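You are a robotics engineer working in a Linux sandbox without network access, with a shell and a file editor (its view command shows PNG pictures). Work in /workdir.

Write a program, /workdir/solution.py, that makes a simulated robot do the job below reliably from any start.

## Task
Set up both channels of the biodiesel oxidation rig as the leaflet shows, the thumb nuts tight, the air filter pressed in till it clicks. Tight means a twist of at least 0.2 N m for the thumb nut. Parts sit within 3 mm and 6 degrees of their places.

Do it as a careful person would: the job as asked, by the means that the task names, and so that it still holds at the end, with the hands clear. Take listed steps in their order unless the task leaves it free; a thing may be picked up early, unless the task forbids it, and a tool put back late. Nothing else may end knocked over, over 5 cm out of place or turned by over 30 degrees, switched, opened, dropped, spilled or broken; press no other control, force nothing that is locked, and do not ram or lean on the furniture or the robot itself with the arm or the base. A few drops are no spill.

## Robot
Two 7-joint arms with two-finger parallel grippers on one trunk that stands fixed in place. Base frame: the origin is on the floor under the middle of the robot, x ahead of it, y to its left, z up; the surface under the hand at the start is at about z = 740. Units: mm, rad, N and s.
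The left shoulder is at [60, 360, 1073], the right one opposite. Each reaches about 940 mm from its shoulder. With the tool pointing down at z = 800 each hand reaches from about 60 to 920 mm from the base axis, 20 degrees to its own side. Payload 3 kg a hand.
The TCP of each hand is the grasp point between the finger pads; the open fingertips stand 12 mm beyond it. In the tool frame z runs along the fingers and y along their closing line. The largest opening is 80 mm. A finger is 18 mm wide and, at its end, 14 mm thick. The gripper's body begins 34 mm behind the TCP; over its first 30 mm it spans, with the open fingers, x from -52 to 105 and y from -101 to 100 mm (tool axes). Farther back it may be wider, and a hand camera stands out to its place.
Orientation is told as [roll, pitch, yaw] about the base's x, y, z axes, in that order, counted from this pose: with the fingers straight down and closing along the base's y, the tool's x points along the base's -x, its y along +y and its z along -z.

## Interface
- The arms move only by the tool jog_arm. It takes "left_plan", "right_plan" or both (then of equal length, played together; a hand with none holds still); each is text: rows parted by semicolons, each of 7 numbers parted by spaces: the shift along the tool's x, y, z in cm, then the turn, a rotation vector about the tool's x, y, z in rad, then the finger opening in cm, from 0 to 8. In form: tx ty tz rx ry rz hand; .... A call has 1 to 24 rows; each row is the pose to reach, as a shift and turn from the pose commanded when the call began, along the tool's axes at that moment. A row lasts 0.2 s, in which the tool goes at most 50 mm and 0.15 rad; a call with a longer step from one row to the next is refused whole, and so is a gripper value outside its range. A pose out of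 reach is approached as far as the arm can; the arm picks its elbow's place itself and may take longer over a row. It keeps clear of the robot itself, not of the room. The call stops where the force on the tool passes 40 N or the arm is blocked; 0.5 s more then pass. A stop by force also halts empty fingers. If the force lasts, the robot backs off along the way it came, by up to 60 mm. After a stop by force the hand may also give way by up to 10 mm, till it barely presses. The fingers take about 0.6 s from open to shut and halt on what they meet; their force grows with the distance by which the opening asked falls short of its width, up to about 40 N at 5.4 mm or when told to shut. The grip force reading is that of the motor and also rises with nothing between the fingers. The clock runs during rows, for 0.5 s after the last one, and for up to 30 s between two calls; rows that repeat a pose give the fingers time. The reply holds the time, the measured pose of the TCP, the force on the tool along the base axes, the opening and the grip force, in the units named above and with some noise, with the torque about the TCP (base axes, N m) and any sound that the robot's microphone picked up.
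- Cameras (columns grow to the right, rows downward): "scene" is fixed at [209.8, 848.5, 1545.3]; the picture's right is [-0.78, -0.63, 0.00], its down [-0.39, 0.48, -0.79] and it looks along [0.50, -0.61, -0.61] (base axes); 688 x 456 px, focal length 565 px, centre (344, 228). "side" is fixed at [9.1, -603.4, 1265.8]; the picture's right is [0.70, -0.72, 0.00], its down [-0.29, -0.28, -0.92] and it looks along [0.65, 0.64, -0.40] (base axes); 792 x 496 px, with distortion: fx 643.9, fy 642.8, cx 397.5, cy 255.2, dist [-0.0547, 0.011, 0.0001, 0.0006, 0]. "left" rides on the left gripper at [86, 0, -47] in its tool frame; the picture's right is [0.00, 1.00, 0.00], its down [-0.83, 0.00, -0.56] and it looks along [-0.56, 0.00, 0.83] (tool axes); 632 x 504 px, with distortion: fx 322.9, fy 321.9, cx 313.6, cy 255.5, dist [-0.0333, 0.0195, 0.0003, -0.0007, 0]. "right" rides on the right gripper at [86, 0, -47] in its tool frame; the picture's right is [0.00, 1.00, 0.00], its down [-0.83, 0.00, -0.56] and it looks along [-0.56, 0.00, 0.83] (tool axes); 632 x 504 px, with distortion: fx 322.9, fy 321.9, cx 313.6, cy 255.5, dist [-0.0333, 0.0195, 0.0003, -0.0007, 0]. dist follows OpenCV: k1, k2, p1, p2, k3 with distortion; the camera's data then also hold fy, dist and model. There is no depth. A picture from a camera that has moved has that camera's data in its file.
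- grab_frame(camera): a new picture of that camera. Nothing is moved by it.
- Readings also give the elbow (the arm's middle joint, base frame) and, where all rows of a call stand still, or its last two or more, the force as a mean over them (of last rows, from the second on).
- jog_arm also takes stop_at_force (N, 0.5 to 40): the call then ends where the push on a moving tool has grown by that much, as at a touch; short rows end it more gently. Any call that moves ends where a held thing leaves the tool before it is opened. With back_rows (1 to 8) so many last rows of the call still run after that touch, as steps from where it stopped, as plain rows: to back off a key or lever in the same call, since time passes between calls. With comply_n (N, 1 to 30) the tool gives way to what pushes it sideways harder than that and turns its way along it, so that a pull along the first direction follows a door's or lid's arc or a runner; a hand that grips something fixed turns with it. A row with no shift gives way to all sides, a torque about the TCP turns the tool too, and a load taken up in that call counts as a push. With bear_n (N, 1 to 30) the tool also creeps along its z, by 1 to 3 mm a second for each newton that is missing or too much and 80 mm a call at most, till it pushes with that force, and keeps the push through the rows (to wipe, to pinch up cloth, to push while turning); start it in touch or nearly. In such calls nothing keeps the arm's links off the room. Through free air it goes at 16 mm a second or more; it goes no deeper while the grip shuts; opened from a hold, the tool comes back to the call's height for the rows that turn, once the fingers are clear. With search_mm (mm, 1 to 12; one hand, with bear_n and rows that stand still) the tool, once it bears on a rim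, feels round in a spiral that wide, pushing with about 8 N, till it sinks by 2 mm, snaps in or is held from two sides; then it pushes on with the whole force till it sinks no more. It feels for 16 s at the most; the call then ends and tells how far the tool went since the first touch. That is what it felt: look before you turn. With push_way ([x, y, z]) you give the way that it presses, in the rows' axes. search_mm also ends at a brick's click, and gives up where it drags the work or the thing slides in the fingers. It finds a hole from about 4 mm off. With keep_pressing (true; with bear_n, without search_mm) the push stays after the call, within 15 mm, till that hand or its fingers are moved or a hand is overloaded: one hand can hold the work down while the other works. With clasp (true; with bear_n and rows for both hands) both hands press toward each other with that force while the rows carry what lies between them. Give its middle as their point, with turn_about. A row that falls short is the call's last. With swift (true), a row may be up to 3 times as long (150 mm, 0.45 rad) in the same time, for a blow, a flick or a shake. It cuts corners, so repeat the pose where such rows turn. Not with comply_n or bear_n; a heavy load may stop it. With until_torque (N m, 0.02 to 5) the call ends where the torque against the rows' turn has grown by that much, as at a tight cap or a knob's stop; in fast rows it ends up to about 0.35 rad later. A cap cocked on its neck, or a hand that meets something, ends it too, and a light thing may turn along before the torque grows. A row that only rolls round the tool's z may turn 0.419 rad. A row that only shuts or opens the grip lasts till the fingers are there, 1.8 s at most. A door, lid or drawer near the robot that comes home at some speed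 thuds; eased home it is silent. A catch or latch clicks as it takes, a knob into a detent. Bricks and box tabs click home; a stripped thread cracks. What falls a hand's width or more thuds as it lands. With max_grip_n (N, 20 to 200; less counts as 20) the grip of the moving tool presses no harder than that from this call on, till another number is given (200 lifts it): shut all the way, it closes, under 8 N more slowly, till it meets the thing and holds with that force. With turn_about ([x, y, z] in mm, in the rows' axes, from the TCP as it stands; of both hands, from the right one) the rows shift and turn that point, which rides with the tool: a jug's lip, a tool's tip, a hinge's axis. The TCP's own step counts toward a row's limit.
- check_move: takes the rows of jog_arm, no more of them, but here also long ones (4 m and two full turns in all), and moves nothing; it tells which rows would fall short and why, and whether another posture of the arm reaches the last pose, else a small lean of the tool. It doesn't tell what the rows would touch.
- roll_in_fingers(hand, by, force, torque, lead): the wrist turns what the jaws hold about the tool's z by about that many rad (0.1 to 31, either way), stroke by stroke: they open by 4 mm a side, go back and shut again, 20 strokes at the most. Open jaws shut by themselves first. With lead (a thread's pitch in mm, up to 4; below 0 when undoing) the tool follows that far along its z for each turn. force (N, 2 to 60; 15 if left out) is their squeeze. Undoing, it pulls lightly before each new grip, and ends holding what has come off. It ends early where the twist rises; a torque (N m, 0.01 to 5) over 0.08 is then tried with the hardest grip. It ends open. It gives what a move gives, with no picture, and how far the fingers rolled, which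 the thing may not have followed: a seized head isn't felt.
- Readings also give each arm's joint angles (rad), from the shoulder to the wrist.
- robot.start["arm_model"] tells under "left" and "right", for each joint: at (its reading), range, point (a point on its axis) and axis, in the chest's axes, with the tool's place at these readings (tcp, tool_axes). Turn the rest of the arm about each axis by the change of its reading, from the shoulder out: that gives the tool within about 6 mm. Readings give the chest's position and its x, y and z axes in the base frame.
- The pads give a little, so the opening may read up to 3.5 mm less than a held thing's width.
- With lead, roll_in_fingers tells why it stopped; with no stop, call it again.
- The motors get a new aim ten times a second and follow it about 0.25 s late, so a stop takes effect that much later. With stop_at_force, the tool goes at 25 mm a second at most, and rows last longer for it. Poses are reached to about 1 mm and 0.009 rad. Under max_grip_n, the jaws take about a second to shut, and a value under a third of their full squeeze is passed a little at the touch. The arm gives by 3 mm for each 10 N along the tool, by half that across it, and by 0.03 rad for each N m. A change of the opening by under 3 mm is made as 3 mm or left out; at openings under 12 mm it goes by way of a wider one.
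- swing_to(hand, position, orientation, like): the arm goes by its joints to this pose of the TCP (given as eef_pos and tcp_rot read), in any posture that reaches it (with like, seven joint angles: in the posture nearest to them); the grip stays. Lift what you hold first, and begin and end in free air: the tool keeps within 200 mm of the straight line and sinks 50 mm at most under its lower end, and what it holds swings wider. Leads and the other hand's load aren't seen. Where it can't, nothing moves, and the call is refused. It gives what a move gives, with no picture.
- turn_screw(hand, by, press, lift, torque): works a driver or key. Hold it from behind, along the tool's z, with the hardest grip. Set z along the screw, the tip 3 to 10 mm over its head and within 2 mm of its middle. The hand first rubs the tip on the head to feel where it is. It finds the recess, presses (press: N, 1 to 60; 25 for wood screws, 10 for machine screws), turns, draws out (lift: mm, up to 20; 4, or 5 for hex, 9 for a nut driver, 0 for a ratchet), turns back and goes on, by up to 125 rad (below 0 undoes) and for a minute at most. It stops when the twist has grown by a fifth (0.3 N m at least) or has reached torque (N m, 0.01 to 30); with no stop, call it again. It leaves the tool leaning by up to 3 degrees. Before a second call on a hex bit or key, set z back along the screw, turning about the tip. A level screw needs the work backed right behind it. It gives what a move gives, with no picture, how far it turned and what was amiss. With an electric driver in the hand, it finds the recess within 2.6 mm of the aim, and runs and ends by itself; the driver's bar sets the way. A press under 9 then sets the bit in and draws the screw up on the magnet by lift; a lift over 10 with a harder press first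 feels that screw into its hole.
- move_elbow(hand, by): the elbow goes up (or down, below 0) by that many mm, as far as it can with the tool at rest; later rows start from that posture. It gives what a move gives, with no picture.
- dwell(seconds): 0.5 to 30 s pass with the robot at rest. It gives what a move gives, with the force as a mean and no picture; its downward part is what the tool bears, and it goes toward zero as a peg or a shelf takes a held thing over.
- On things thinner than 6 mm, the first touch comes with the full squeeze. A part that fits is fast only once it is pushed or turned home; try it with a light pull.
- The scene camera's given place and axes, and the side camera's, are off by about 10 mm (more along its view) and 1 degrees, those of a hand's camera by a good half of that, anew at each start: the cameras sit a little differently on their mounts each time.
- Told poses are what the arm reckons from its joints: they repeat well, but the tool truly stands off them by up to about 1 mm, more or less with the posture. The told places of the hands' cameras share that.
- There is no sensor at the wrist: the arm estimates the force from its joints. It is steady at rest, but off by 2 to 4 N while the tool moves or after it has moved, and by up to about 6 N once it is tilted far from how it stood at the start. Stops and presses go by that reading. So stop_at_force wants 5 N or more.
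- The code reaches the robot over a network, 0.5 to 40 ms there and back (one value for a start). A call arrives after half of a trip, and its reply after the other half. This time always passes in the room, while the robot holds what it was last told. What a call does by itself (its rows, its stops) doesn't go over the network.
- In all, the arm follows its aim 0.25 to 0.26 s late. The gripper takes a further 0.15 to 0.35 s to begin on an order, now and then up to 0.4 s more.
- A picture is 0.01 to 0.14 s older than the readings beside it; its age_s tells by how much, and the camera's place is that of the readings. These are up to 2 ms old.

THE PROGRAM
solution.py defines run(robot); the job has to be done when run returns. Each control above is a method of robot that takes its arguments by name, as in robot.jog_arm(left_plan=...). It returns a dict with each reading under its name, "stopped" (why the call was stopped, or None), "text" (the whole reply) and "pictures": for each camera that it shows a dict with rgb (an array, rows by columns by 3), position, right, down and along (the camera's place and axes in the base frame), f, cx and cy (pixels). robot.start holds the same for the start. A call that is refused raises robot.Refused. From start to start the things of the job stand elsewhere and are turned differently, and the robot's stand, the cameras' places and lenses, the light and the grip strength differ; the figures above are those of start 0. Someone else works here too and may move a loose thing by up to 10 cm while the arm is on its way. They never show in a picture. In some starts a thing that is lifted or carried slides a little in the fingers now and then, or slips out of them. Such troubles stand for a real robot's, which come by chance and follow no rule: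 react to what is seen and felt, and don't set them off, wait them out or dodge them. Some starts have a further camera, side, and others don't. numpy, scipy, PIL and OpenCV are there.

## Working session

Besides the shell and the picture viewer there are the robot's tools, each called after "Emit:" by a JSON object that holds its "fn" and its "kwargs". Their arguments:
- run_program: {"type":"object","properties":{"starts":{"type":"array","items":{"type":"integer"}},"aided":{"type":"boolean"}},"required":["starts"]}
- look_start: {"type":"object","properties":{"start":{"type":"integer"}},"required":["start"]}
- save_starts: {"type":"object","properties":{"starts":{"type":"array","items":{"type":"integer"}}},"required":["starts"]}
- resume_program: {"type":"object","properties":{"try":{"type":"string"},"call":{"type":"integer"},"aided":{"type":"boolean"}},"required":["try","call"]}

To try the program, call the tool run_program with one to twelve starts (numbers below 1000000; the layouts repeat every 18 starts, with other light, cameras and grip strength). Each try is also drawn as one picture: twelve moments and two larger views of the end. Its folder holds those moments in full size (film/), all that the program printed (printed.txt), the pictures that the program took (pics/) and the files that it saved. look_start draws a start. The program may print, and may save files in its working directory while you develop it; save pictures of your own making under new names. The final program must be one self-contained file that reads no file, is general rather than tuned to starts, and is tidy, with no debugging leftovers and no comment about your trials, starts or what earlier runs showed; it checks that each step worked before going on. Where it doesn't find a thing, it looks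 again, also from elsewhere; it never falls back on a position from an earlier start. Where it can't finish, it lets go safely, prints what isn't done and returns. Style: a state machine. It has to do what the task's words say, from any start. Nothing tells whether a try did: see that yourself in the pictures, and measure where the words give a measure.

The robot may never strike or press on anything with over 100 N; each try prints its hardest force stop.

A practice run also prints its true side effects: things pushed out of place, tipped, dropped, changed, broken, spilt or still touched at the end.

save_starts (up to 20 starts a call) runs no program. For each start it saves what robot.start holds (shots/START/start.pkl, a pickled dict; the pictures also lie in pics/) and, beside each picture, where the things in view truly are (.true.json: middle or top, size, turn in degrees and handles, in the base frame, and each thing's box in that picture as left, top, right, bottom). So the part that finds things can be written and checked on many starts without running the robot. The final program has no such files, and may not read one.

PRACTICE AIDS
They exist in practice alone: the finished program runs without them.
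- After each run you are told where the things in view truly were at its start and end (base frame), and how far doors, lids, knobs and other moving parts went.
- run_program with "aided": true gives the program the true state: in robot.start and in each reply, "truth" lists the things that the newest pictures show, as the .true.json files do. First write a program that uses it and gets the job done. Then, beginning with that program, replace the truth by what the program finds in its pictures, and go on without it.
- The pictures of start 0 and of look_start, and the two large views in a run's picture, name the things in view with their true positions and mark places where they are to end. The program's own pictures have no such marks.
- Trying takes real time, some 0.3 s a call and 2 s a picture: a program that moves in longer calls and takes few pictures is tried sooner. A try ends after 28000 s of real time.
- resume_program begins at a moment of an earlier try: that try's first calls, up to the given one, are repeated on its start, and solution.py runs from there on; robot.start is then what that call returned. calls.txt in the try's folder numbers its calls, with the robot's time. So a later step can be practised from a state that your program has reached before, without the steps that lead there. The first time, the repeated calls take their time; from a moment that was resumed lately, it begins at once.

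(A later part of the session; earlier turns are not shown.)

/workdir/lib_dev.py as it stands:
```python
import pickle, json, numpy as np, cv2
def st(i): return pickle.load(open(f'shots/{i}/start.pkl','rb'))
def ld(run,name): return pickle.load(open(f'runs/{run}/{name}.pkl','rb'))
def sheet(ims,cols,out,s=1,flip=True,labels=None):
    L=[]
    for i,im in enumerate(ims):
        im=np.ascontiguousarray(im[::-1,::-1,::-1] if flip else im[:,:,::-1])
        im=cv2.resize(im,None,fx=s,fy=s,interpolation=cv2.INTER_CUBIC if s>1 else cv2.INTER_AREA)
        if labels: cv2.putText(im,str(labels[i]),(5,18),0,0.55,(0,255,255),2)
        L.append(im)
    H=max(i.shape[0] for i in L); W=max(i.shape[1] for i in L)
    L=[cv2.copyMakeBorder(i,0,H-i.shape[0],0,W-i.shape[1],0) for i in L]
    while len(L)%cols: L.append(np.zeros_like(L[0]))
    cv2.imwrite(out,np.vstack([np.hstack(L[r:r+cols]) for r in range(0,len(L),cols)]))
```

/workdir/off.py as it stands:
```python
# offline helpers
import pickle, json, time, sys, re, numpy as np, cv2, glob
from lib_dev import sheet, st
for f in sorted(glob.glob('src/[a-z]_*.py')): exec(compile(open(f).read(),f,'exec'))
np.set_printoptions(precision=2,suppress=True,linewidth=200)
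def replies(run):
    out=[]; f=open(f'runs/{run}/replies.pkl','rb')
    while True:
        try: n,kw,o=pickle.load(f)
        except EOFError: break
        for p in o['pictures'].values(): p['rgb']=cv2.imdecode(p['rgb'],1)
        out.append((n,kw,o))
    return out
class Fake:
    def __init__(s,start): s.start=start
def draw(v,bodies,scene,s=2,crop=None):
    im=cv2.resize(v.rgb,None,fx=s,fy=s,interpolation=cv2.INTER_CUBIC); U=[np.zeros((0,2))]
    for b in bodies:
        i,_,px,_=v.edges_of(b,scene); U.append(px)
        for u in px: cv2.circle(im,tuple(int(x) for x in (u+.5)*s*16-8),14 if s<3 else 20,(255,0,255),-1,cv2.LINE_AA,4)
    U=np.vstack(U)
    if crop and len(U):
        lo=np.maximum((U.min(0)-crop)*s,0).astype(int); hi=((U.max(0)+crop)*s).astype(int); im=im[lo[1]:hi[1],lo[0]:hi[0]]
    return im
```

Emit:
{"fn": "run_program", "kwargs": {"starts": [153,154,155,156,157,158,159,160,161,162,163,164]}}

```text
start 153: the program ran to its end; ended at 973 s after 367 calls; force stops 0; side effects: none; picture: runs/048_start153/film.png
truly, at the start (base frame, mm): heat sleeve middle [665.0, 266.0, 769.0], turned -107.0 degrees; reaction tube middle [775.0, 407.0, 806.0], turned -90.0 degrees; measuring cup middle [638.0, 414.0, 775.0], turned -73.0 degrees; cup cover middle [574.0, 309.0, 752.0], turned -84.0 degrees; tube head middle [589.0, 204.0, 747.0], turned 88.0 degrees; air lance middle [780.0, 300.0, 817.0], turned 0.0 degrees; electrode middle [757.0, -160.0, 788.0], turned -90.0 degrees; vapour bridge middle [807.0, -190.0, 796.0], turned -90.0 degrees; heat sleeve middle [681.0, -177.0, 769.0], turned -94.0 degrees; reaction tube middle [775.0, 347.0, 806.0], turned -90.0 degrees; measuring cup middle [675.0, -298.0, 775.0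], turned -93.0 degrees; cup cover middle [589.0, -236.0, 752.0], turned 127.0 degrees; tube head middle [571.0, -122.0, 747.0], turned -108.0 degrees; air lance middle [780.0, 258.0, 817.0], turned 0.0 degrees; electrode middle [757.0, -210.0, 788.0], turned -90.0 degrees; vapour bridge middle [807.0, -290.0, 796.0], turned -90.0 degrees
truly, at the end (base frame, mm): heat sleeve middle [725.0, 92.0, 779.0], turned -159.0 degrees; reaction tube middle [726.0, 92.0, 813.0], turned -157.0 degrees; measuring cup middle [725.0, 167.0, 830.0], turned -130.0 degrees; cup cover middle [726.0, 156.0, 870.0], turned -91.0 degrees; tube head middle [725.0, 105.0, 874.0], turned 90.0 degrees; air lance middle [751.0, 85.0, 850.0], turned 0.0 degrees; electrode middle [726.0, 175.0, 857.0], turned -125.0 degrees; vapour bridge middle [725.0, 127.0, 895.0], turned -91.0 degrees; heat sleeve middle [725.0, 8.0, 779.0], turned -50.0 degrees; reaction tube middle [724.0, 7.0, 813.0], turned -74.0 degrees; measuring cup middle [725.0, -67.0, 830.0], turned -54.0 degrees; cup cover middle [724.0, -56.0, 870.0], turned 89.0 degrees; tube head middle [725.0, -5.0, 874.0], turned -89.0 degrees; air lance middle [750.0, 14.0, 850.0], turned 0.0 degrees; electrode middle [724.0, -76.0, 857.0], turned -22.0 degrees; vapour bridge middle [724.0, -27.0, 895.0], turned 90.0 degrees

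start 154: the program ran to its end; ended at 1105 s after 427 calls; force stops 0; side effects: none; picture: runs/048_start154/film.png
truly, at the start (base frame, mm): heat sleeve middle [685.0, 245.0, 769.0], turned -84.0 degrees; reaction tube middle [775.0, 407.0, 806.0], turned -90.0 degrees; measuring cup middle [610.0, 408.0, 775.0], turned -110.0 degrees; cup cover middle [565.0, 309.0, 752.0], turned -102.0 degrees; tube head middle [576.0, 203.0, 747.0], turned 80.0 degrees; air lance middle [780.0, 300.0, 817.0], turned 0.0 degrees; electrode middle [757.0, -160.0, 788.0], turned -90.0 degrees; vapour bridge middle [807.0, -190.0, 796.0], turned -90.0 degrees; heat sleeve middle [698.0, -160.0, 769.0], turned -107.0 degrees; reaction tube middle [775.0, 347.0, 806.0], turned -90.0 degrees; measuring cup middle [675.0, -308.0, 775.0], turned -116.0 degrees; cup cover middle [588.0, -196.0, 752.0], turned 89.0 degrees; tube head middle [593.0, -63.0, 747.0], turned -92.0 degrees; air lance middle [780.0, 258.0, 817.0], turned 0.0 degrees; electrode middle [757.0, -210.0, 788.0], turned -90.0 degrees; vapour bridge middle [807.0, -290.0, 796.0], turned -90.0 degrees
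truly, at the end (base frame, mm): heat sleeve middle [725.0, 92.0, 779.0], turned 158.0 degrees; reaction tube middle [725.0, 93.0, 813.0], turned -158.0 degrees; measuring cup middle [726.0, 167.0, 830.0], turned -167.0 degrees; cup cover middle [726.0, 156.0, 870.0], turned -91.0 degrees; tube head middle [725.0, 105.0, 874.0], turned 91.0 degrees; air lance middle [750.0, 85.0, 850.0], turned 0.0 degrees; electrode middle [726.0, 176.0, 857.0], turned -72.0 degrees; vapour bridge middle [726.0, 127.0, 895.0], turned -91.0 degrees; heat sleeve middle [724.0, 8.0, 779.0], turned -60.0 degrees; reaction tube middle [724.0, 8.0, 813.0], turned -77.0 degrees; measuring cup middle [725.0, -67.0, 830.0], turned -72.0 degrees; cup cover middle [725.0, -56.0, 870.0], turned 89.0 degrees; tube head middle [725.0, -4.0, 874.0], turned -89.0 degrees; air lance middle [750.0, 15.0, 850.0], turned 0.0 degrees; electrode middle [725.0, -77.0, 857.0], turned -22.0 degrees; vapour bridge middle [725.0, -27.0, 895.0], turned 90.0 degrees

start 155: the program ran to its end; ended at 1037 s after 376 calls; force stops 0; side effects: none; picture: runs/048_start155/film.png
truly, at the start (base frame, mm): heat sleeve middle [674.0, 296.0, 769.0], turned -72.0 degrees; reaction tube middle [775.0, 407.0, 806.0], turned -90.0 degrees; measuring cup middle [591.0, 402.0, 775.0], turned -66.0 degrees; cup cover middle [587.0, 307.0, 752.0], turned -101.0 degrees; tube head middle [556.0, 149.0, 747.0], turned 91.0 degrees; air lance middle [780.0, 300.0, 817.0], turned 0.0 degrees; electrode middle [757.0, -160.0, 788.0], turned -90.0 degrees; vapour bridge middle [807.0, -190.0, 796.0], turned -90.0 degrees; heat sleeve middle [678.0, -156.0, 769.0], turned -106.0 degrees; reaction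 tube middle [775.0, 347.0, 806.0], turned -90.0 degrees; measuring cup middle [607.0, -321.0, 775.0], turned -74.0 degrees; cup cover middle [601.0, -186.0, 752.0], turned 81.0 degrees; tube head middle [562.0, -84.0, 747.0], turned -67.0 degrees; air lance middle [780.0, 258.0, 817.0], turned 0.0 degrees; electrode middle [757.0, -210.0, 788.0], turned -90.0 degrees; vapour bridge middle [807.0, -290.0, 796.0], turned -90.0 degrees
truly, at the end (base frame, mm): heat sleeve middle [724.0, 92.0, 779.0], turned -130.0 degrees; reaction tube middle [725.0, 92.0, 813.0], turned -157.0 degrees; measuring cup middle [726.0, 167.0, 830.0], turned -124.0 degrees; cup cover middle [726.0, 156.0, 870.0], turned -90.0 degrees; tube head middle [725.0, 104.0, 874.0], turned 90.0 degrees; air lance middle [751.0, 85.0, 850.0], turned 0.0 degrees; electrode middle [726.0, 176.0, 857.0], turned -125.0 degrees; vapour bridge middle [726.0, 127.0, 895.0], turned -91.0 degrees; heat sleeve middle [725.0, 8.0, 779.0], turned -61.0 degrees; reaction tube middle [726.0, 8.0, 813.0], turned -76.0 degrees; measuring cup middle [725.0, -67.0, 830.0], turned -28.0 degrees; cup cover middle [725.0, -56.0, 870.0], turned 90.0 degrees; tube head middle [726.0, -4.0, 874.0], turned -90.0 degrees; air lance middle [750.0, 15.0, 850.0], turned 0.0 degrees; electrode middle [726.0, -76.0, 857.0], turned -22.0 degrees; vapour bridge middle [726.0, -27.0, 895.0], turned 90.0 degrees

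start 156: the program ran to its end; ended at 1032 s after 380 calls; force stops 0; side effects: none; picture: runs/048_start156/film.png
truly, at the start (base frame, mm): heat sleeve middle [673.0, 236.0, 769.0], turned -55.0 degrees; reaction tube middle [775.0, 407.0, 806.0], turned -90.0 degrees; measuring cup middle [694.0, 429.0, 775.0], turned -86.0 degrees; cup cover middle [647.0, 340.0, 752.0], turned -94.0 degrees; tube head middle [569.0, 184.0, 747.0], turned 83.0 degrees; air lance middle [780.0, 300.0, 817.0], turned 0.0 degrees; electrode middle [757.0, -160.0, 788.0], turned -90.0 degrees; vapour bridge middle [807.0, -190.0, 796.0], turned -90.0 degrees; heat sleeve middle [664.0, -209.0, 769.0], turned -100.0 degrees; reaction tube middle [775.0, 347.0, 806.0], turned -90.0 degrees; measuring cup middle [652.0, -292.0, 775.0], turned -91.0 degrees; cup cover middle [574.0, -178.0, 752.0], turned 101.0 degrees; tube head middle [562.0, -84.0, 747.0], turned -99.0 degrees; air lance middle [780.0, 258.0, 817.0], turned 0.0 degrees; electrode middle [757.0, -210.0, 788.0], turned -90.0 degrees; vapour bridge middle [807.0, -290.0, 796.0], turned -90.0 degrees
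truly, at the end (base frame, mm): heat sleeve middle [725.0, 93.0, 779.0], turned -108.0 degrees; reaction tube middle [725.0, 92.0, 813.0], turned -158.0 degrees; measuring cup middle [726.0, 167.0, 830.0], turned -146.0 degrees; cup cover middle [725.0, 156.0, 870.0], turned -90.0 degrees; tube head middle [724.0, 105.0, 874.0], turned 90.0 degrees; air lance middle [750.0, 85.0, 850.0], turned 0.0 degrees; electrode middle [725.0, 177.0, 857.0], turned -73.0 degrees; vapour bridge middle [725.0, 127.0, 895.0], turned -90.0 degrees; heat sleeve middle [725.0, 8.0, 779.0], turned -54.0 degrees; reaction tube middle [725.0, 8.0, 813.0], turned -75.0 degrees; measuring cup middle [725.0, -66.0, 830.0], turned -46.0 degrees; cup cover middle [725.0, -56.0, 870.0], turned 89.0 degrees; tube head middle [725.0, -5.0, 874.0], turned -90.0 degrees; air lance middle [750.0, 15.0, 850.0], turned 0.0 degrees; electrode middle [725.0, -75.0, 857.0], turned -22.0 degrees; vapour bridge middle [725.0, -27.0, 895.0], turned 91.0 degrees

start 157: the program ran to its end; ended at 1007 s after 374 calls; force stops 0; side effects: none; picture: runs/048_start157/film.png
truly, at the start (base frame, mm): heat sleeve middle [665.0, 243.0, 769.0], turned -82.0 degrees; reaction tube middle [775.0, 407.0, 806.0], turned -90.0 degrees; measuring cup middle [671.0, 421.0, 775.0], turned -60.0 degrees; cup cover middle [581.0, 280.0, 752.0], turned -102.0 degrees; tube head middle [587.0, 181.0, 747.0], turned 119.0 degrees; air lance middle [780.0, 300.0, 817.0], turned 0.0 degrees; electrode middle [757.0, -160.0, 788.0], turned -90.0 degrees; vapour bridge middle [807.0, -190.0, 796.0], turned -90.0 degrees; heat sleeve middle [685.0, -133.0, 769.0], turned -97.0 degrees; reaction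 tube middle [775.0, 347.0, 806.0], turned -90.0 degrees; measuring cup middle [603.0, -292.0, 775.0], turned -99.0 degrees; cup cover middle [599.0, -190.0, 752.0], turned 113.0 degrees; tube head middle [557.0, -94.0, 747.0], turned -73.0 degrees; air lance middle [780.0, 258.0, 817.0], turned 0.0 degrees; electrode middle [757.0, -210.0, 788.0], turned -90.0 degrees; vapour bridge middle [807.0, -290.0, 796.0], turned -90.0 degrees
truly, at the end (base frame, mm): heat sleeve middle [725.0, 92.0, 779.0], turned -118.0 degrees; reaction tube middle [725.0, 92.0, 813.0], turned -155.0 degrees; measuring cup middle [725.0, 167.0, 830.0], turned -118.0 degrees; cup cover middle [725.0, 156.0, 870.0], turned -89.0 degrees; tube head middle [724.0, 105.0, 874.0], turned 90.0 degrees; air lance middle [750.0, 85.0, 850.0], turned -1.0 degrees; electrode middle [725.0, 176.0, 857.0], turned -72.0 degrees; vapour bridge middle [725.0, 127.0, 895.0], turned -91.0 degrees; heat sleeve middle [725.0, 8.0, 779.0], turned -130.0 degrees; reaction tube middle [724.0, 8.0, 813.0], turned -75.0 degrees; measuring cup middle [726.0, -67.0, 830.0], turned -57.0 degrees; cup cover middle [725.0, -56.0, 870.0], turned 90.0 degrees; tube head middle [725.0, -5.0, 874.0], turned -88.0 degrees; air lance middle [750.0, 15.0, 850.0], turned 0.0 degrees; electrode middle [725.0, -76.0, 857.0], turned -22.0 degrees; vapour bridge middle [725.0, -27.0, 895.0], turned 90.0 degrees

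start 158: the program ran to its end; ended at 1108 s after 408 calls; force stops 0; side effects: none; picture: runs/048_start158/film.png
truly, at the start (base frame, mm): heat sleeve middle [665.0, 304.0, 769.0], turned -104.0 degrees; reaction tube middle [775.0, 407.0, 806.0], turned -90.0 degrees; measuring cup middle [608.0, 404.0, 775.0], turned -111.0 degrees; cup cover middle [575.0, 276.0, 752.0], turned -96.0 degrees; tube head middle [560.0, 152.0, 747.0], turned 100.0 degrees; air lance middle [780.0, 300.0, 817.0], turned 0.0 degrees; electrode middle [757.0, -160.0, 788.0], turned -90.0 degrees; vapour bridge middle [807.0, -190.0, 796.0], turned -90.0 degrees; heat sleeve middle [697.0, -168.0, 769.0], turned -64.0 degrees; reaction tube middle [775.0, 347.0, 806.0], turned -90.0 degrees; measuring cup middle [685.0, -303.0, 775.0], turned -88.0 degrees; cup cover middle [591.0, -212.0, 752.0], turned 105.0 degrees; tube head middle [639.0, -56.0, 747.0], turned -61.0 degrees; air lance middle [780.0, 258.0, 817.0], turned 0.0 degrees; electrode middle [757.0, -210.0, 788.0], turned -90.0 degrees; vapour bridge middle [807.0, -290.0, 796.0], turned -90.0 degrees
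truly, at the end (base frame, mm): heat sleeve middle [726.0, 92.0, 779.0], turned -160.0 degrees; reaction tube middle [725.0, 92.0, 813.0], turned -157.0 degrees; measuring cup middle [725.0, 167.0, 830.0], turned -168.0 degrees; cup cover middle [726.0, 156.0, 870.0], turned -90.0 degrees; tube head middle [725.0, 104.0, 874.0], turned 89.0 degrees; air lance middle [750.0, 15.0, 850.0], turned -1.0 degrees; electrode middle [726.0, 176.0, 857.0], turned -125.0 degrees; vapour bridge middle [726.0, 127.0, 895.0], turned -91.0 degrees; heat sleeve middle [725.0, 8.0, 779.0], turned -20.0 degrees; reaction tube middle [725.0, 7.0, 813.0], turned -77.0 degrees; measuring cup middle [724.0, -67.0, 830.0], turned -44.0 degrees; cup cover middle [724.0, -56.0, 870.0], turned 89.0 degrees; tube head middle [725.0, -5.0, 874.0], turned -91.0 degrees; air lance middle [750.0, 85.0, 850.0], turned 0.0 degrees; electrode middle [724.0, -76.0, 857.0], turned -22.0 degrees; vapour bridge middle [724.0, -27.0, 895.0], turned 89.0 degrees

start 159: the program ran to its end; ended at 983 s after 369 calls; force stops 0; side effects: none; picture: runs/048_start159/film.png
truly, at the start (base frame, mm): heat sleeve middle [677.0, 260.0, 769.0], turned -103.0 degrees; reaction tube middle [775.0, 407.0, 806.0], turned -90.0 degrees; measuring cup middle [690.0, 439.0, 775.0], turned -94.0 degrees; cup cover middle [595.0, 362.0, 752.0], turned -122.0 degrees; tube head middle [605.0, 248.0, 747.0], turned 86.0 degrees; air lance middle [780.0, 300.0, 817.0], turned 0.0 degrees; electrode middle [757.0, -160.0, 788.0], turned -90.0 degrees; vapour bridge middle [807.0, -190.0, 796.0], turned -90.0 degrees; heat sleeve middle [680.0, -176.0, 769.0], turned -99.0 degrees;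 reaction tube middle [775.0, 347.0, 806.0], turned -90.0 degrees; measuring cup middle [563.0, -294.0, 775.0], turned -115.0 degrees; cup cover middle [574.0, -181.0, 752.0], turned 95.0 degrees; tube head middle [577.0, -83.0, 747.0], turned -85.0 degrees; air lance middle [780.0, 258.0, 817.0], turned 0.0 degrees; electrode middle [757.0, -210.0, 788.0], turned -90.0 degrees; vapour bridge middle [807.0, -290.0, 796.0], turned -90.0 degrees
truly, at the end (base frame, mm): heat sleeve middle [725.0, 92.0, 779.0], turned -156.0 degrees; reaction tube middle [724.0, 92.0, 813.0], turned -155.0 degrees; measuring cup middle [726.0, 167.0, 830.0], turned -154.0 degrees; cup cover middle [726.0, 156.0, 870.0], turned -91.0 degrees; tube head middle [724.0, 104.0, 874.0], turned 90.0 degrees; air lance middle [750.0, 85.0, 850.0], turned 0.0 degrees; electrode middle [727.0, 176.0, 857.0], turned -128.0 degrees; vapour bridge middle [725.0, 127.0, 895.0], turned -92.0 degrees; heat sleeve middle [725.0, 8.0, 779.0], turned -54.0 degrees; reaction tube middle [724.0, 8.0, 813.0], turned -78.0 degrees; measuring cup middle [725.0, -67.0, 830.0], turned -73.0 degrees; cup cover middle [724.0, -57.0, 870.0], turned 90.0 degrees; tube head middle [725.0, -4.0, 874.0], turned -90.0 degrees; air lance middle [750.0, 15.0, 850.0], turned 0.0 degrees; electrode middle [725.0, -77.0, 857.0], turned -22.0 degrees; vapour bridge middle [725.0, -27.0, 895.0], turned 90.0 degrees

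start 160: the program ran to its end; ended at 985 s after 366 calls; force stops 0; side effects: none; picture: runs/048_start160/film.png
truly, at the start (base frame, mm): heat sleeve middle [704.0, 262.0, 769.0], turned -89.0 degrees; reaction tube middle [775.0, 407.0, 806.0], turned -90.0 degrees; measuring cup middle [672.0, 402.0, 775.0], turned -101.0 degrees; cup cover middle [597.0, 308.0, 752.0], turned -114.0 degrees; tube head middle [602.0, 184.0, 747.0], turned 84.0 degrees; air lance middle [780.0, 300.0, 817.0], turned 0.0 degrees; electrode middle [757.0, -160.0, 788.0], turned -90.0 degrees; vapour bridge middle [807.0, -190.0, 796.0], turned -90.0 degrees; heat sleeve middle [706.0, -176.0, 769.0], turned -88.0 degrees; reaction tube middle [775.0, 347.0, 806.0], turned -90.0 degrees; measuring cup middle [664.0, -331.0, 775.0], turned -107.0 degrees; cup cover middle [576.0, -241.0, 752.0], turned 81.0 degrees; tube head middle [611.0, -119.0, 747.0], turned -106.0 degrees; air lance middle [780.0, 258.0, 817.0], turned 0.0 degrees; electrode middle [757.0, -210.0, 788.0], turned -90.0 degrees; vapour bridge middle [807.0, -290.0, 796.0], turned -90.0 degrees
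truly, at the end (base frame, mm): heat sleeve middle [725.0, 92.0, 779.0], turned -180.0 degrees; reaction tube middle [726.0, 92.0, 813.0], turned -157.0 degrees; measuring cup middle [725.0, 167.0, 830.0], turned -158.0 degrees; cup cover middle [725.0, 156.0, 870.0], turned -91.0 degrees; tube head middle [725.0, 104.0, 874.0], turned 92.0 degrees; air lance middle [750.0, 85.0, 850.0], turned 0.0 degrees; electrode middle [726.0, 176.0, 857.0], turned -126.0 degrees; vapour bridge middle [725.0, 127.0, 895.0], turned -90.0 degrees; heat sleeve middle [725.0, 8.0, 779.0], turned -41.0 degrees; reaction tube middle [725.0, 8.0, 813.0], turned -77.0 degrees; measuring cup middle [725.0, -67.0, 830.0], turned -62.0 degrees; cup cover middle [725.0, -56.0, 870.0], turned 90.0 degrees; tube head middle [726.0, -5.0, 874.0], turned -90.0 degrees; air lance middle [751.0, 15.0, 850.0], turned 0.0 degrees; electrode middle [725.0, -76.0, 857.0], turned -22.0 degrees; vapour bridge middle [726.0, -27.0, 895.0], turned 89.0 degrees

start 161: the program ran to its end; ended at 990 s after 363 calls; force stops 0; side effects: none; picture: runs/048_start161/film.png
truly, at the start (base frame, mm): heat sleeve middle [676.0, 285.0, 769.0], turned -77.0 degrees; reaction tube middle [775.0, 407.0, 806.0], turned -90.0 degrees; measuring cup middle [624.0, 429.0, 775.0], turned -104.0 degrees; cup cover middle [575.0, 278.0, 752.0], turned -89.0 degrees; tube head middle [591.0, 190.0, 747.0], turned 80.0 degrees; air lance middle [780.0, 300.0, 817.0], turned 0.0 degrees; electrode middle [757.0, -160.0, 788.0], turned -90.0 degrees; vapour bridge middle [807.0, -190.0, 796.0], turned -90.0 degrees; heat sleeve middle [681.0, -187.0, 769.0], turned -108.0 degrees; reaction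 tube middle [775.0, 347.0, 806.0], turned -90.0 degrees; measuring cup middle [655.0, -305.0, 775.0], turned -89.0 degrees; cup cover middle [566.0, -250.0, 752.0], turned 102.0 degrees; tube head middle [584.0, -63.0, 747.0], turned -58.0 degrees; air lance middle [780.0, 258.0, 817.0], turned 0.0 degrees; electrode middle [757.0, -210.0, 788.0], turned -90.0 degrees; vapour bridge middle [807.0, -290.0, 796.0], turned -90.0 degrees
truly, at the end (base frame, mm): heat sleeve middle [726.0, 92.0, 779.0], turned -132.0 degrees; reaction tube middle [725.0, 92.0, 813.0], turned -158.0 degrees; measuring cup middle [725.0, 166.0, 830.0], turned -164.0 degrees; cup cover middle [725.0, 156.0, 870.0], turned -91.0 degrees; tube head middle [725.0, 105.0, 874.0], turned 89.0 degrees; air lance middle [750.0, 85.0, 850.0], turned 0.0 degrees; electrode middle [725.0, 175.0, 857.0], turned -72.0 degrees; vapour bridge middle [725.0, 127.0, 895.0], turned -90.0 degrees; heat sleeve middle [725.0, 7.0, 779.0], turned -60.0 degrees; reaction tube middle [725.0, 7.0, 813.0], turned -75.0 degrees; measuring cup middle [725.0, -67.0, 830.0], turned -44.0 degrees; cup cover middle [725.0, -56.0, 870.0], turned 89.0 degrees; tube head middle [725.0, -5.0, 874.0], turned -91.0 degrees; air lance middle [751.0, 15.0, 850.0], turned 1.0 degrees; electrode middle [725.0, -75.0, 857.0], turned -23.0 degrees; vapour bridge middle [725.0, -27.0, 895.0], turned 89.0 degrees

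start 162: the program ran to its end; ended at 981 s after 365 calls; force stops 0; side effects: none; picture: runs/048_start162/film.png
truly, at the start (base frame, mm): heat sleeve middle [668.0, 232.0, 769.0], turned -104.0 degrees; reaction tube middle [775.0, 407.0, 806.0], turned -90.0 degrees; measuring cup middle [609.0, 402.0, 775.0], turned -86.0 degrees; cup cover middle [580.0, 318.0, 752.0], turned -95.0 degrees; tube head middle [568.0, 178.0, 747.0], turned 124.0 degrees; air lance middle [780.0, 300.0, 817.0], turned 0.0 degrees; electrode middle [757.0, -160.0, 788.0], turned -90.0 degrees; vapour bridge middle [807.0, -190.0, 796.0], turned -90.0 degrees; heat sleeve middle [686.0, -180.0, 769.0], turned -109.0 degrees; reaction tube middle [775.0, 347.0, 806.0], turned -90.0 degrees; measuring cup middle [596.0, -307.0, 775.0], turned -93.0 degrees; cup cover middle [591.0, -207.0, 752.0], turned 109.0 degrees; tube head middle [605.0, -97.0, 747.0], turned -49.0 degrees; air lance middle [780.0, 258.0, 817.0], turned 0.0 degrees; electrode middle [757.0, -210.0, 788.0], turned -90.0 degrees; vapour bridge middle [807.0, -290.0, 796.0], turned -90.0 degrees
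truly, at the end (base frame, mm): heat sleeve middle [725.0, 92.0, 779.0], turned -72.0 degrees; reaction tube middle [726.0, 92.0, 813.0], turned -158.0 degrees; measuring cup middle [726.0, 167.0, 830.0], turned -143.0 degrees; cup cover middle [726.0, 156.0, 870.0], turned -90.0 degrees; tube head middle [726.0, 104.0, 874.0], turned 90.0 degrees; air lance middle [751.0, 85.0, 850.0], turned 0.0 degrees; electrode middle [726.0, 176.0, 857.0], turned -72.0 degrees; vapour bridge middle [726.0, 127.0, 895.0], turned -90.0 degrees; heat sleeve middle [725.0, 7.0, 779.0], turned -62.0 degrees; reaction tube middle [725.0, 8.0, 813.0], turned -75.0 degrees; measuring cup middle [725.0, -67.0, 830.0], turned -49.0 degrees; cup cover middle [724.0, -56.0, 870.0], turned 90.0 degrees; tube head middle [725.0, -5.0, 874.0], turned -90.0 degrees; air lance middle [750.0, 15.0, 850.0], turned 0.0 degrees; electrode middle [725.0, -76.0, 857.0], turned -22.0 degrees; vapour bridge middle [725.0, -27.0, 895.0], turned 89.0 degrees

start 163: the program ran to its end; ended at 1188 s after 440 calls; force stops 0; side effects: none; picture: runs/048_start163/film.png
truly, at the start (base frame, mm): heat sleeve middle [688.0, 245.0, 769.0], turned -97.0 degrees; reaction tube middle [775.0, 407.0, 806.0], turned -90.0 degrees; measuring cup middle [652.0, 408.0, 775.0], turned -83.0 degrees; cup cover middle [592.0, 290.0, 752.0], turned -106.0 degrees; tube head middle [563.0, 179.0, 747.0], turned 111.0 degrees; air lance middle [780.0, 300.0, 817.0], turned 0.0 degrees; electrode middle [757.0, -160.0, 788.0], turned -90.0 degrees; vapour bridge middle [807.0, -190.0, 796.0], turned -90.0 degrees; heat sleeve middle [682.0, -164.0, 769.0], turned -86.0 degrees; reaction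 tube middle [775.0, 347.0, 806.0], turned -90.0 degrees; measuring cup middle [635.0, -313.0, 775.0], turned -94.0 degrees; cup cover middle [590.0, -179.0, 752.0], turned 67.0 degrees; tube head middle [586.0, -79.0, 747.0], turned -89.0 degrees; air lance middle [780.0, 258.0, 817.0], turned 0.0 degrees; electrode middle [757.0, -210.0, 788.0], turned -90.0 degrees; vapour bridge middle [807.0, -290.0, 796.0], turned -90.0 degrees
truly, at the end (base frame, mm): heat sleeve middle [725.0, 92.0, 779.0], turned 139.0 degrees; reaction tube middle [725.0, 92.0, 813.0], turned -158.0 degrees; measuring cup middle [725.0, 167.0, 830.0], turned -141.0 degrees; cup cover middle [726.0, 156.0, 870.0], turned -90.0 degrees; tube head middle [725.0, 104.0, 874.0], turned 89.0 degrees; air lance middle [750.0, 85.0, 850.0], turned 0.0 degrees; electrode middle [726.0, 176.0, 857.0], turned -125.0 degrees; vapour bridge middle [725.0, 127.0, 895.0], turned -91.0 degrees; heat sleeve middle [725.0, 8.0, 779.0], turned -8.0 degrees; reaction tube middle [726.0, 8.0, 813.0], turned -75.0 degrees; measuring cup middle [725.0, -67.0, 830.0], turned -49.0 degrees; cup cover middle [725.0, -57.0, 870.0], turned 90.0 degrees; tube head middle [725.0, -4.0, 874.0], turned -90.0 degrees; air lance middle [751.0, 15.0, 850.0], turned 0.0 degrees; electrode middle [725.0, -76.0, 857.0], turned -23.0 degrees; vapour bridge middle [725.0, -27.0, 895.0], turned 89.0 degrees

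start 164: the program ran to its end; ended at 999 s after 356 calls; force stops 0; side effects: none; picture: runs/048_start164/film.png
truly, at the start (base frame, mm): heat sleeve middle [703.0, 276.0, 769.0], turned -101.0 degrees; reaction tube middle [775.0, 407.0, 806.0], turned -90.0 degrees; measuring cup middle [646.0, 418.0, 775.0], turned -111.0 degrees; cup cover middle [612.0, 293.0, 752.0], turned -89.0 degrees; tube head middle [557.0, 164.0, 747.0], turned 91.0 degrees; air lance middle [780.0, 300.0, 817.0], turned 0.0 degrees; electrode middle [757.0, -160.0, 788.0], turned -90.0 degrees; vapour bridge middle [807.0, -190.0, 796.0], turned -90.0 degrees; heat sleeve middle [696.0, -159.0, 769.0], turned -92.0 degrees; reaction tube middle [775.0, 347.0, 806.0], turned -90.0 degrees; measuring cup middle [673.0, -237.0, 775.0], turned -93.0 degrees; cup cover middle [592.0, -223.0, 752.0], turned 95.0 degrees; tube head middle [579.0, -71.0, 747.0], turned -60.0 degrees; air lance middle [780.0, 258.0, 817.0], turned 0.0 degrees; electrode middle [757.0, -210.0, 788.0], turned -90.0 degrees; vapour bridge middle [807.0, -290.0, 796.0], turned -90.0 degrees
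truly, at the end (base frame, mm): heat sleeve middle [725.0, 93.0, 779.0], turned 166.0 degrees; reaction tube middle [725.0, 93.0, 813.0], turned -158.0 degrees; measuring cup middle [725.0, 167.0, 830.0], turned -169.0 degrees; cup cover middle [726.0, 156.0, 870.0], turned -90.0 degrees; tube head middle [724.0, 105.0, 874.0], turned 89.0 degrees; air lance middle [750.0, 85.0, 850.0], turned 0.0 degrees; electrode middle [726.0, 176.0, 857.0], turned -125.0 degrees; vapour bridge middle [725.0, 127.0, 895.0], turned -91.0 degrees; heat sleeve middle [725.0, 8.0, 779.0], turned -42.0 degrees; reaction tube middle [726.0, 8.0, 813.0], turned -74.0 degrees; measuring cup middle [726.0, -67.0, 830.0], turned -53.0 degrees; cup cover middle [726.0, -56.0, 870.0], turned 91.0 degrees; tube head middle [726.0, -4.0, 874.0], turned -91.0 degrees; air lance middle [751.0, 15.0, 850.0], turned 0.0 degrees; electrode middle [726.0, -76.0, 857.0], turned -22.0 degrees; vapour bridge middle [726.0, -27.0, 895.0], turned 90.0 degrees
```

```bash
cd /workdir && md5sum solution.py final.py final_048.py && wc -l solution.py && ls runs | grep '^048' && for f in runs/048_start*/printed.txt; do echo "$f $(wc -c < $f)"; done; cat seq.py | head -50; cat sp.py | head -40; grep -n "def sheet" -A25 lib_dev.py
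```

```text
8e3643af1b8f61205a22008edf9ba37b  solution.py
8e3643af1b8f61205a22008edf9ba37b  final.py
8e3643af1b8f61205a22008edf9ba37b  final_048.py
2179 solution.py
048_start153
048_start154
048_start155
048_start156
048_start157
048_start158
048_start159
048_start160
048_start161
048_start162
048_start163
048_start164
runs/048_start153/printed.txt 0
runs/048_start154/printed.txt 0
runs/048_start155/printed.txt 0
runs/048_start156/printed.txt 0
runs/048_start157/printed.txt 0
runs/048_start158/printed.txt 0
runs/048_start159/printed.txt 0
runs/048_start160/printed.txt 0
runs/048_start161/printed.txt 0
runs/048_start162/printed.txt 0
runs/048_start163/printed.txt 0
runs/048_start164/printed.txt 0
import sys,glob,json
from off import *
for r in sys.argv[1:]:
    r=r.replace('.','_start'); out=[]
    for f in sorted(glob.glob(f'runs/{r}/pics/*t.json'))[14:]:
        p=json.load(open(f)); T=camera_pose(p)@inv(MOUNT); n=f.split('/')[-1]
        out.append('%d%s(%d,%d,%d)'%(int(n[:3]),n[4].upper(),*T[:3,3]))
    print(r,' '.join(out))
# sp.py out cols scale crop run.start n1,n2.. : pictures from pics/
import sys,glob,cv2
from lib_dev import sheet
out,cols,s,crop,r=sys.argv[1],int(sys.argv[2]),float(sys.argv[3]),sys.argv[4],sys.argv[5].replace('.','_start')
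ims=[];L=[]
for n in sys.argv[6].split(','):
    f=glob.glob(f'runs/{r}/pics/{int(n):03d}_*.png')[0]
    im=cv2.imread(f)[:,:,::-1]
    if crop!='-':
        x0,y0,x1,y1=map(int,crop.split(',')); im=im[y0:y1,x0:x1]
    ims.append(im); L.append(f.split('/')[-1][:-4])
sheet(ims,cols,out,s,flip=False,labels=L)
4:def sheet(ims,cols,out,s=1,flip=True,labels=None):
5-    L=[]
6-    for i,im in enumerate(ims):
7-        im=np.ascontiguousarray(im[::-1,::-1,::-1] if flip else im[:,:,::-1])
8-        im=cv2.resize(im,None,fx=s,fy=s,interpolation=cv2.INTER_CUBIC if s>1 else cv2.INTER_AREA)
9-        if labels: cv2.putText(im,str(labels[i]),(5,18),0,0.55,(0,255,255),2)
10-        L.append(im)
11-    H=max(i.shape[0] for i in L); W=max(i.shape[1] for i in L)
12-    L=[cv2.copyMakeBorder(i,0,H-i.shape[0],0,W-i.shape[1],0) for i in L]
13-    while len(L)%cols: L.append(np.zeros_like(L[0]))
14-    cv2.imwrite(out,np.vstack([np.hstack(L[r:r+cols]) for r in range(0,len(L),cols)]))
```

```bash
cd /workdir && ls runs/048_start153 runs/048_start153/film; for s in 153 154 155 156 157 158 159 160 161 162 163 164; do echo "$s calls $(wc -l < runs/048_start$s/calls.txt) pics $(ls runs/048_start$s/pics/*.png | wc -l) last: $(tail -1 runs/048_start$s/calls.txt | cut -c1-80)"; done
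```

```text
runs/048_start153:
calls.txt
film
film.png
pics
printed.txt
solution.py

runs/048_start153/film:
00_0s.png
01_27s.png
02_74s.png
03_98s.png
04_127s.png
05_167s.png
06_238s.png
07_307s.png
08_387s.png
09_563s.png
10_856s.png
11_973s.png
153 calls 367 pics 109 last: 367 972.8 s jog_arm
154 calls 427 pics 127 last: 427 1105.1 s jog_arm
155 calls 376 pics 112 last: 376 1036.9 s jog_arm
156 calls 380 pics 112 last: 380 1032.5 s jog_arm
157 calls 374 pics 111 last: 374 1007.0 s jog_arm
158 calls 408 pics 119 last: 408 1108.5 s jog_arm
159 calls 369 pics 110 last: 369 983.1 s jog_arm
160 calls 366 pics 108 last: 366 985.4 s jog_arm
161 calls 363 pics 106 last: 363 989.6 s jog_arm
162 calls 365 pics 107 last: 365 981.1 s jog_arm
163 calls 440 pics 134 last: 440 1187.7 s jog_arm
164 calls 356 pics 106 last: 356 999.4 s jog_arm
```

```bash
cd /workdir && python3 seq.py 048.153 048.154 048.155 048.156 048.158 048.163
```

```text
048_start153 35R(755,-319,881) 39R(756,-319,833) 43R(774,50,869) 54L(775,50,893) 60L(774,51,876) 64R(755,-263,859) 69R(756,-264,808) 72R(687,51,869) 78R(686,50,866) 82R(681,-176,850) 87R(681,-176,800) 89R(724,8,866) 95R(725,8,854) 99L(665,266,850) 104L(665,266,799) 106L(724,92,866) 112L(724,92,855) 114L(775,348,907) 119L(775,348,857) 121L(725,8,931) 127L(725,9,909) 130L(776,407,907) 135L(775,408,857) 137L(726,91,931) 143L(724,92,910) 146L(638,414,853) 151L(638,414,803) 153L(725,166,879) 158L(725,167,904) 162R(672,-296,853) 164R(624,-301,916) 166R(665,-345,915) 168R(655,-251,916) 171R(671,-230,854) 175R(671,-230,804) 177R(723,-66,879) 183R(723,-67,904) 185R(594,-244,831) 189R(595,-244,757) 192R(723,-64,914) 198R(723,-65,919) 202L(572,321,830) 206L(572,321,757) 208L(725,167,914) 215L(725,168,920) 218L(589,205,829) 222L(589,205,756) 229L(605,281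,829) 233L(606,281,756) 235L(725,91,913) 240L(725,91,886) 242L(725,92,886) 245L(725,92,931) 248R(574,-109,829) 253R(575,-110,757) 255R(725,8,914) 259R(725,8,890) 261R(725,8,888) 265R(725,8,932) 267R(605,-4,830) 271R(605,-4,757) 273R(724,-26,921) 293R(724,-25,941) 296L(606,107,828) 300L(604,106,756) 302L(724,128,920) 322L(724,127,943) 324L(781,258,937) 328L(780,258,886) 330L(748,15,1036) 333L(748,15,929) 338L(749,15,964) 340L(780,300,937) 344L(780,300,886) 347L(750,84,1034) 352L(749,86,964) 355L(756,-160,873) 359L(756,-158,823) 361L(724,176,962) 366L(725,177,938) 369R(755,-208,873) 374R(756,-208,824) 376R(724,-75,963) 379R(724,-75,948) 384R(723,-75,938) 386R(806,-189,869) 390R(806,-189,819) 392R(725,127,944) 397R(725,128,963) 402R(806,-288,869) 406R(807,-289,819) 409R(724,-27,945) 414R(723,-26,963)
048_start154 35R(756,-320,881) 39R(755,-319,831) 43R(775,50,868) 54L(776,51,892) 60L(774,52,875) 64R(755,-264,858) 69R(756,-263,809) 72R(686,50,870) 78R(686,51,866) 82R(697,-159,850) 87R(697,-158,800) 89R(724,8,867) 93R(724,8,857) 99R(723,8,859) 103L(685,246,848) 108L(685,246,798) 111L(724,93,865) 117L(725,93,854) 119L(775,349,907) 124L(775,349,857) 126L(725,9,930) 132L(724,10,909) 135L(775,409,906) 140L(774,408,857) 142L(724,95,931) 148L(725,94,908) 151L(610,410,854) 155L(610,410,804) 158L(725,168,879) 163L(725,168,899) 166R(673,-306,853) 171R(674,-306,803) 173R(723,-67,879) 179R(723,-66,904) 181R(587,-206,829) 183R(540,-209,916) 185R(589,-243,916) 188R(560,-153,916) 190R(573,-262,830) 194R(574,-261,756) 198R(524,-261,916) 200R(570,-299,915) 202R(550,-207,916) 205R(643,-283,830) 209R(642,-282,766) 212R(573,0,985) 214L(573,58,986) 219L(574,22,984) 224L(724,-64,912) 231L(725,-64,919) 235L(568,322,829) 239L(567,321,756) 242L(726,169,913) 246L(726,169,878) 248L(726,169,874) 253L(727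,168,919) 256L(576,205,829) 260L(576,205,757) 267L(607,282,830) 271L(606,283,757) 273L(725,93,914) 277L(726,94,889) 280L(726,94,883) 284L(725,95,928) 287R(591,-62,830) 291R(591,-61,757) 298R(604,-179,829) 302R(604,-179,757) 305R(558,-206,916) 307R(606,-240,915) 309R(579,-150,916) 312R(622,-174,830) 316R(622,-174,757) 318R(724,8,914) 322R(724,8,887) 324R(724,8,887) 327R(725,9,932) 330R(550,66,829) 334R(550,67,756) 336R(724,-27,919) 354R(723,-26,942) 359L(599,128,829) 363L(599,129,756) 365L(724,129,920) 383L(725,128,940) 387L(781,260,936) 391L(781,260,886) 393L(750,17,1034) 396L(749,16,929) 401L(749,18,963) 403L(780,301,936) 408L(780,303,886) 410L(749,87,1035) 413L(749,87,930) 418L(750,87,964) 421R(755,-158,877) 425R(756,-159,828) 427R(725,176,966) 432R(725,176,942) 436R(756,-209,873) 440R(756,-209,823) 442R(725,-74,962) 447R(724,-74,937) 449R(805,-188,870) 453R(806,-189,820) 455R(725,126,944) 460R(724,127,958) 464R(806,-289,869) 468R(806,-289,819) 472R(724,-26,944) 477R(724,-25,963)
048_start155 35R(759,-320,875) 39R(759,-319,826) 43R(772,47,863) 54L(774,49,893) 60L(773,50,876) 64R(760,-263,852) 69R(760,-265,802) 72R(690,49,862) 78R(689,50,857) 82R(681,-155,845) 87R(681,-154,794) 89R(725,10,861) 95R(725,10,850) 99L(673,297,849) 103L(673,297,800) 106L(723,93,867) 111L(724,93,855) 114L(773,347,908) 118L(774,347,857) 120L(725,9,932) 126L(724,8,909) 130L(775,408,908) 134L(776,408,857) 136L(725,91,931) 142L(725,92,909) 146L(589,403,853) 150L(590,403,804) 152L(724,168,878) 158L(723,168,903) 161R(609,-320,848) 166R(609,-321,799) 168R(727,-64,874) 173R(726,-64,899) 177R(598,-200,825) 181R(598,-200,751) 183R(724,-70,908) 188R(725,-71,873) 190R(725,-71,868) 195R(725,-71,914) 198L(588,319,829) 202L(588,318,756) 204L(724,168,913) 209L(725,167,878) 211L(725,167,874) 216L(725,168,919)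 219L(555,136,829) 223L(556,137,756) 226L(724,92,914) 230L(725,92,887) 232L(724,93,883) 237L(724,93,923) 240R(556,-69,824) 248R(556,-68,824) 251R(522,-106,910) 253R(572,-128,911) 255R(529,-52,911) 257R(542,-140,825) 262R(542,-139,752) 264R(724,11,909) 268R(725,12,882) 271R(727,12,878) 275R(727,12,923) 277R(639,-13,824) 281R(639,-13,751) 283R(724,-24,915) 303R(727,-30,935) 306L(609,60,829) 310L(609,60,755) 312L(724,129,919) 331L(724,127,942) 333L(779,258,936) 337L(780,259,886) 339L(749,16,1035) 342L(750,16,931) 347L(749,17,964) 349L(780,300,937) 353L(780,301,887) 355L(749,85,1035) 359L(748,86,931) 364L(751,85,963) 367L(755,-159,873) 371L(756,-159,824) 373L(725,177,962) 379L(725,176,938) 382R(760,-210,868) 386R(759,-210,818) 388R(725,-73,957) 393R(725,-73,932) 395R(806,-185,866) 399R(806,-184,815) 401R(724,132,940) 406R(724,132,959) 411R(805,-293,864) 415R(805,-294,815) 418R(725,-23,940) 423R(725,-23,959)
048_start156 35R(758,-319,882) 39R(757,-320,831) 43R(774,49,869) 54L(773,49,893) 60L(773,49,876) 64R(757,-266,856) 68R(757,-265,807) 71R(687,49,868) 77R(686,49,865) 81R(664,-209,849) 85R(665,-209,800) 88R(725,7,867) 94R(725,7,855) 98L(671,235,849) 100L(623,245,915) 103L(649,192,916) 105L(668,285,915) 108L(640,268,849) 112L(640,268,799) 114L(723,91,866) 120L(723,91,853) 123L(774,347,907) 127L(773,345,857) 129L(724,7,931) 135L(724,6,909) 138L(773,406,908) 142L(774,406,858) 145L(724,91,932) 150L(724,91,910) 153L(692,428,854) 158L(693,428,804) 160L(723,165,879) 166L(724,165,904) 169R(651,-293,853) 173R(651,-293,803) 175R(725,-66,879) 181R(725,-67,903) 183R(577,-189,830) 187R(576,-189,756) 190R(726,-67,912) 194R(725,-67,878) 197R(725,-68,874) 201R(725,-68,919) 204L(646,351,830) 208L(646,351,756) 211L(724,168,913) 217L(724,168,919) 220L(567,183,829) 225L(568,183,757) 231L(604,279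,829) 235L(604,280,756) 238L(723,91,913) 242L(724,91,886) 244L(722,92,882) 249L(722,91,927) 252R(561,-84,830) 256R(561,-83,756) 263R(605,-181,830) 267R(607,-180,757) 269R(724,8,914) 273R(725,7,887) 276R(725,6,883) 280R(724,6,927) 282R(618,8,830) 286R(619,9,756) 288R(725,-26,920) 308R(725,-27,941) 311L(623,114,828) 315L(624,115,755) 317L(723,126,919) 336L(724,126,944) 338L(779,257,936) 342L(780,257,887) 344L(749,14,1035) 349L(749,14,965) 351L(778,300,936) 355L(779,299,886) 357L(749,84,1034) 363L(748,84,970) 366R(757,-161,878) 370R(757,-160,827) 372R(723,176,966) 377R(724,176,941) 380R(758,-210,874) 384R(757,-210,823) 386R(725,-75,962) 392R(725,-74,939) 394R(808,-192,868) 398R(807,-190,819) 400R(724,127,944) 403R(724,127,931) 408R(724,126,963) 412R(808,-290,869) 416R(807,-290,820) 419R(723,-27,944) 425R(724,-26,963)
048_start158 35R(756,-319,882) 39R(756,-319,832) 43R(773,50,868) 54L(776,51,893) 60L(775,52,875) 64R(755,-264,857) 69R(755,-264,808) 72R(684,51,869) 78R(685,50,866) 82R(696,-167,849) 86R(695,-167,799) 89R(723,8,866) 95R(724,8,854) 99L(665,303,849) 103L(665,305,800) 106L(725,93,867) 111L(725,92,855) 114L(776,348,908) 118L(775,348,858) 121L(725,8,931) 126L(726,8,910) 130L(776,407,908) 134L(775,408,858) 137L(726,92,932) 142L(726,92,910) 146L(608,406,855) 150L(607,404,804) 152L(725,167,880) 158L(725,168,904) 161R(685,-301,854) 166R(685,-302,803) 168R(724,-64,878) 173R(724,-65,903) 176R(594,-222,830) 180R(592,-221,756) 182R(725,-66,912) 187R(724,-66,878) 189R(722,-66,873) 194R(723,-66,919) 197L(578,288,829) 201L(576,288,756) 204L(726,168,913) 210L(726,168,919) 214L(563,140,829) 218L(563,141,757) 220L(725,92,914) 225L(725,93,887) 227L(725,93,883) 231L(725,93,927) 235R(636,-53,830) 239R(637,-55,757) 245R(604,-179,830) 250R(604,-179,756) 252R(723,9,913) 256R(724,9,886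) 259R(722,8,882) 263R(722,8,927) 265R(560,-6,829) 269R(559,-5,756) 271R(723,-27,920) 291R(724,-26,940) 294L(550,47,829) 298L(551,47,755) 300L(725,128,918) 319L(725,128,941) 322L(780,258,936) 326L(781,258,887) 329L(730,267,926) 331L(759,214,915) 333L(772,309,925) 336L(782,300,937) 340L(781,302,887) 342L(750,15,1035) 347L(751,15,965) 349L(798,329,851) 353L(797,331,801) 362L(609,341,829) 364L(517,342,916) 366L(551,293,915) 368L(555,388,915) 370L(594,330,829) 374L(594,330,752) 377L(575,1,984) 381R(573,-7,1053) 385R(572,-6,1017) 391R(748,86,1036) 396R(749,85,963) 399L(755,-160,874) 403L(757,-159,825) 406L(726,177,964) 411L(726,176,939) 415R(756,-210,873) 419R(756,-209,823) 421R(723,-75,963) 426R(723,-74,937) 428R(806,-190,869) 432R(806,-189,819) 434R(723,126,943) 439R(725,127,963) 444R(806,-289,869) 448R(805,-289,819) 451R(722,-26,944) 456R(723,-25,963)
048_start163 35R(758,-320,882) 39R(757,-320,832) 43R(776,50,871) 54L(776,47,892) 60L(775,49,875) 64R(757,-264,857) 68R(757,-264,808) 71R(686,50,868) 77R(687,50,865) 81R(683,-163,850) 86R(683,-163,800) 89R(636,-180,916) 91R(684,-214,916) 94R(656,-123,916) 99L(643,-166,829) 104L(645,-166,765) 107L(575,-2,984) 110R(575,-1,1057) 114R(575,0,1021) 126R(646,-239,849) 130R(647,-239,799) 132R(725,7,866) 138R(725,8,855) 142L(688,244,849) 146L(688,244,799) 149L(726,90,865) 155L(726,90,854) 157L(775,345,908) 161L(775,345,858) 164L(725,6,931) 169L(726,7,910) 172L(773,406,909) 177L(776,405,857) 179L(725,89,932) 184L(725,89,909) 188L(652,406,854) 192L(653,406,804) 194L(725,166,879) 199L(725,166,903) 204R(636,-312,853) 208R(636,-312,804) 210R(725,-66,878) 216R(725,-66,904) 218R(586,-188,829) 220R(584,-190,829) 224R(583,-190,756) 226R(725,-66,914) 233R(725,-66,919) 236L(596,299,829) 240L(595,300,756) 242L(726,166,913) 247L(726,166,878) 249L(726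,166,874) 253L(726,167,918) 256L(568,166,830) 260L(568,166,756) 262L(725,89,913) 266L(725,90,889) 269L(724,90,882) 273L(724,90,927) 276R(586,-78,830) 280R(586,-78,757) 287R(606,-180,830) 291R(606,-179,756) 294R(569,-191,916) 296R(619,-225,916) 298R(588,-135,916) 300R(559,-191,915) 303R(608,-223,916) 305R(578,-134,916) 307R(557,-328,916) 309R(596,-373,916) 311R(590,-277,916) 313R(718,-187,915) 315R(765,-223,916) 317R(740,-131,916) 320R(563,-50,916) 322R(619,-72,916) 324R(569,8,916) 326R(565,108,830) 330R(566,109,757) 332R(724,8,915) 337R(725,8,888) 339R(726,8,883) 343R(726,8,928) 345R(583,45,830) 349R(583,45,756) 351R(725,-26,921) 371R(725,-27,943) 374L(593,94,829) 378L(595,94,755) 380L(725,126,919) 399L(725,125,943) 401L(780,257,936) 405L(781,257,886) 407L(751,13,1035) 410L(750,13,933) 415L(751,13,967) 417L(780,298,936) 421L(781,299,886) 424L(750,84,1035) 429L(751,83,964) 432L(757,-162,873) 436L(758,-161,823) 438L(726,174,962) 443L(727,174,937) 446R(757,-208,874) 450R(757,-209,824) 452R(724,-76,964) 458R(725,-75,938) 460R(808,-189,869) 464R(808,-189,819) 466R(725,127,944) 471R(726,127,963) 475R(807,-289,869) 479R(807,-289,820) 482R(725,-26,945) 487R(725,-27,964)
```

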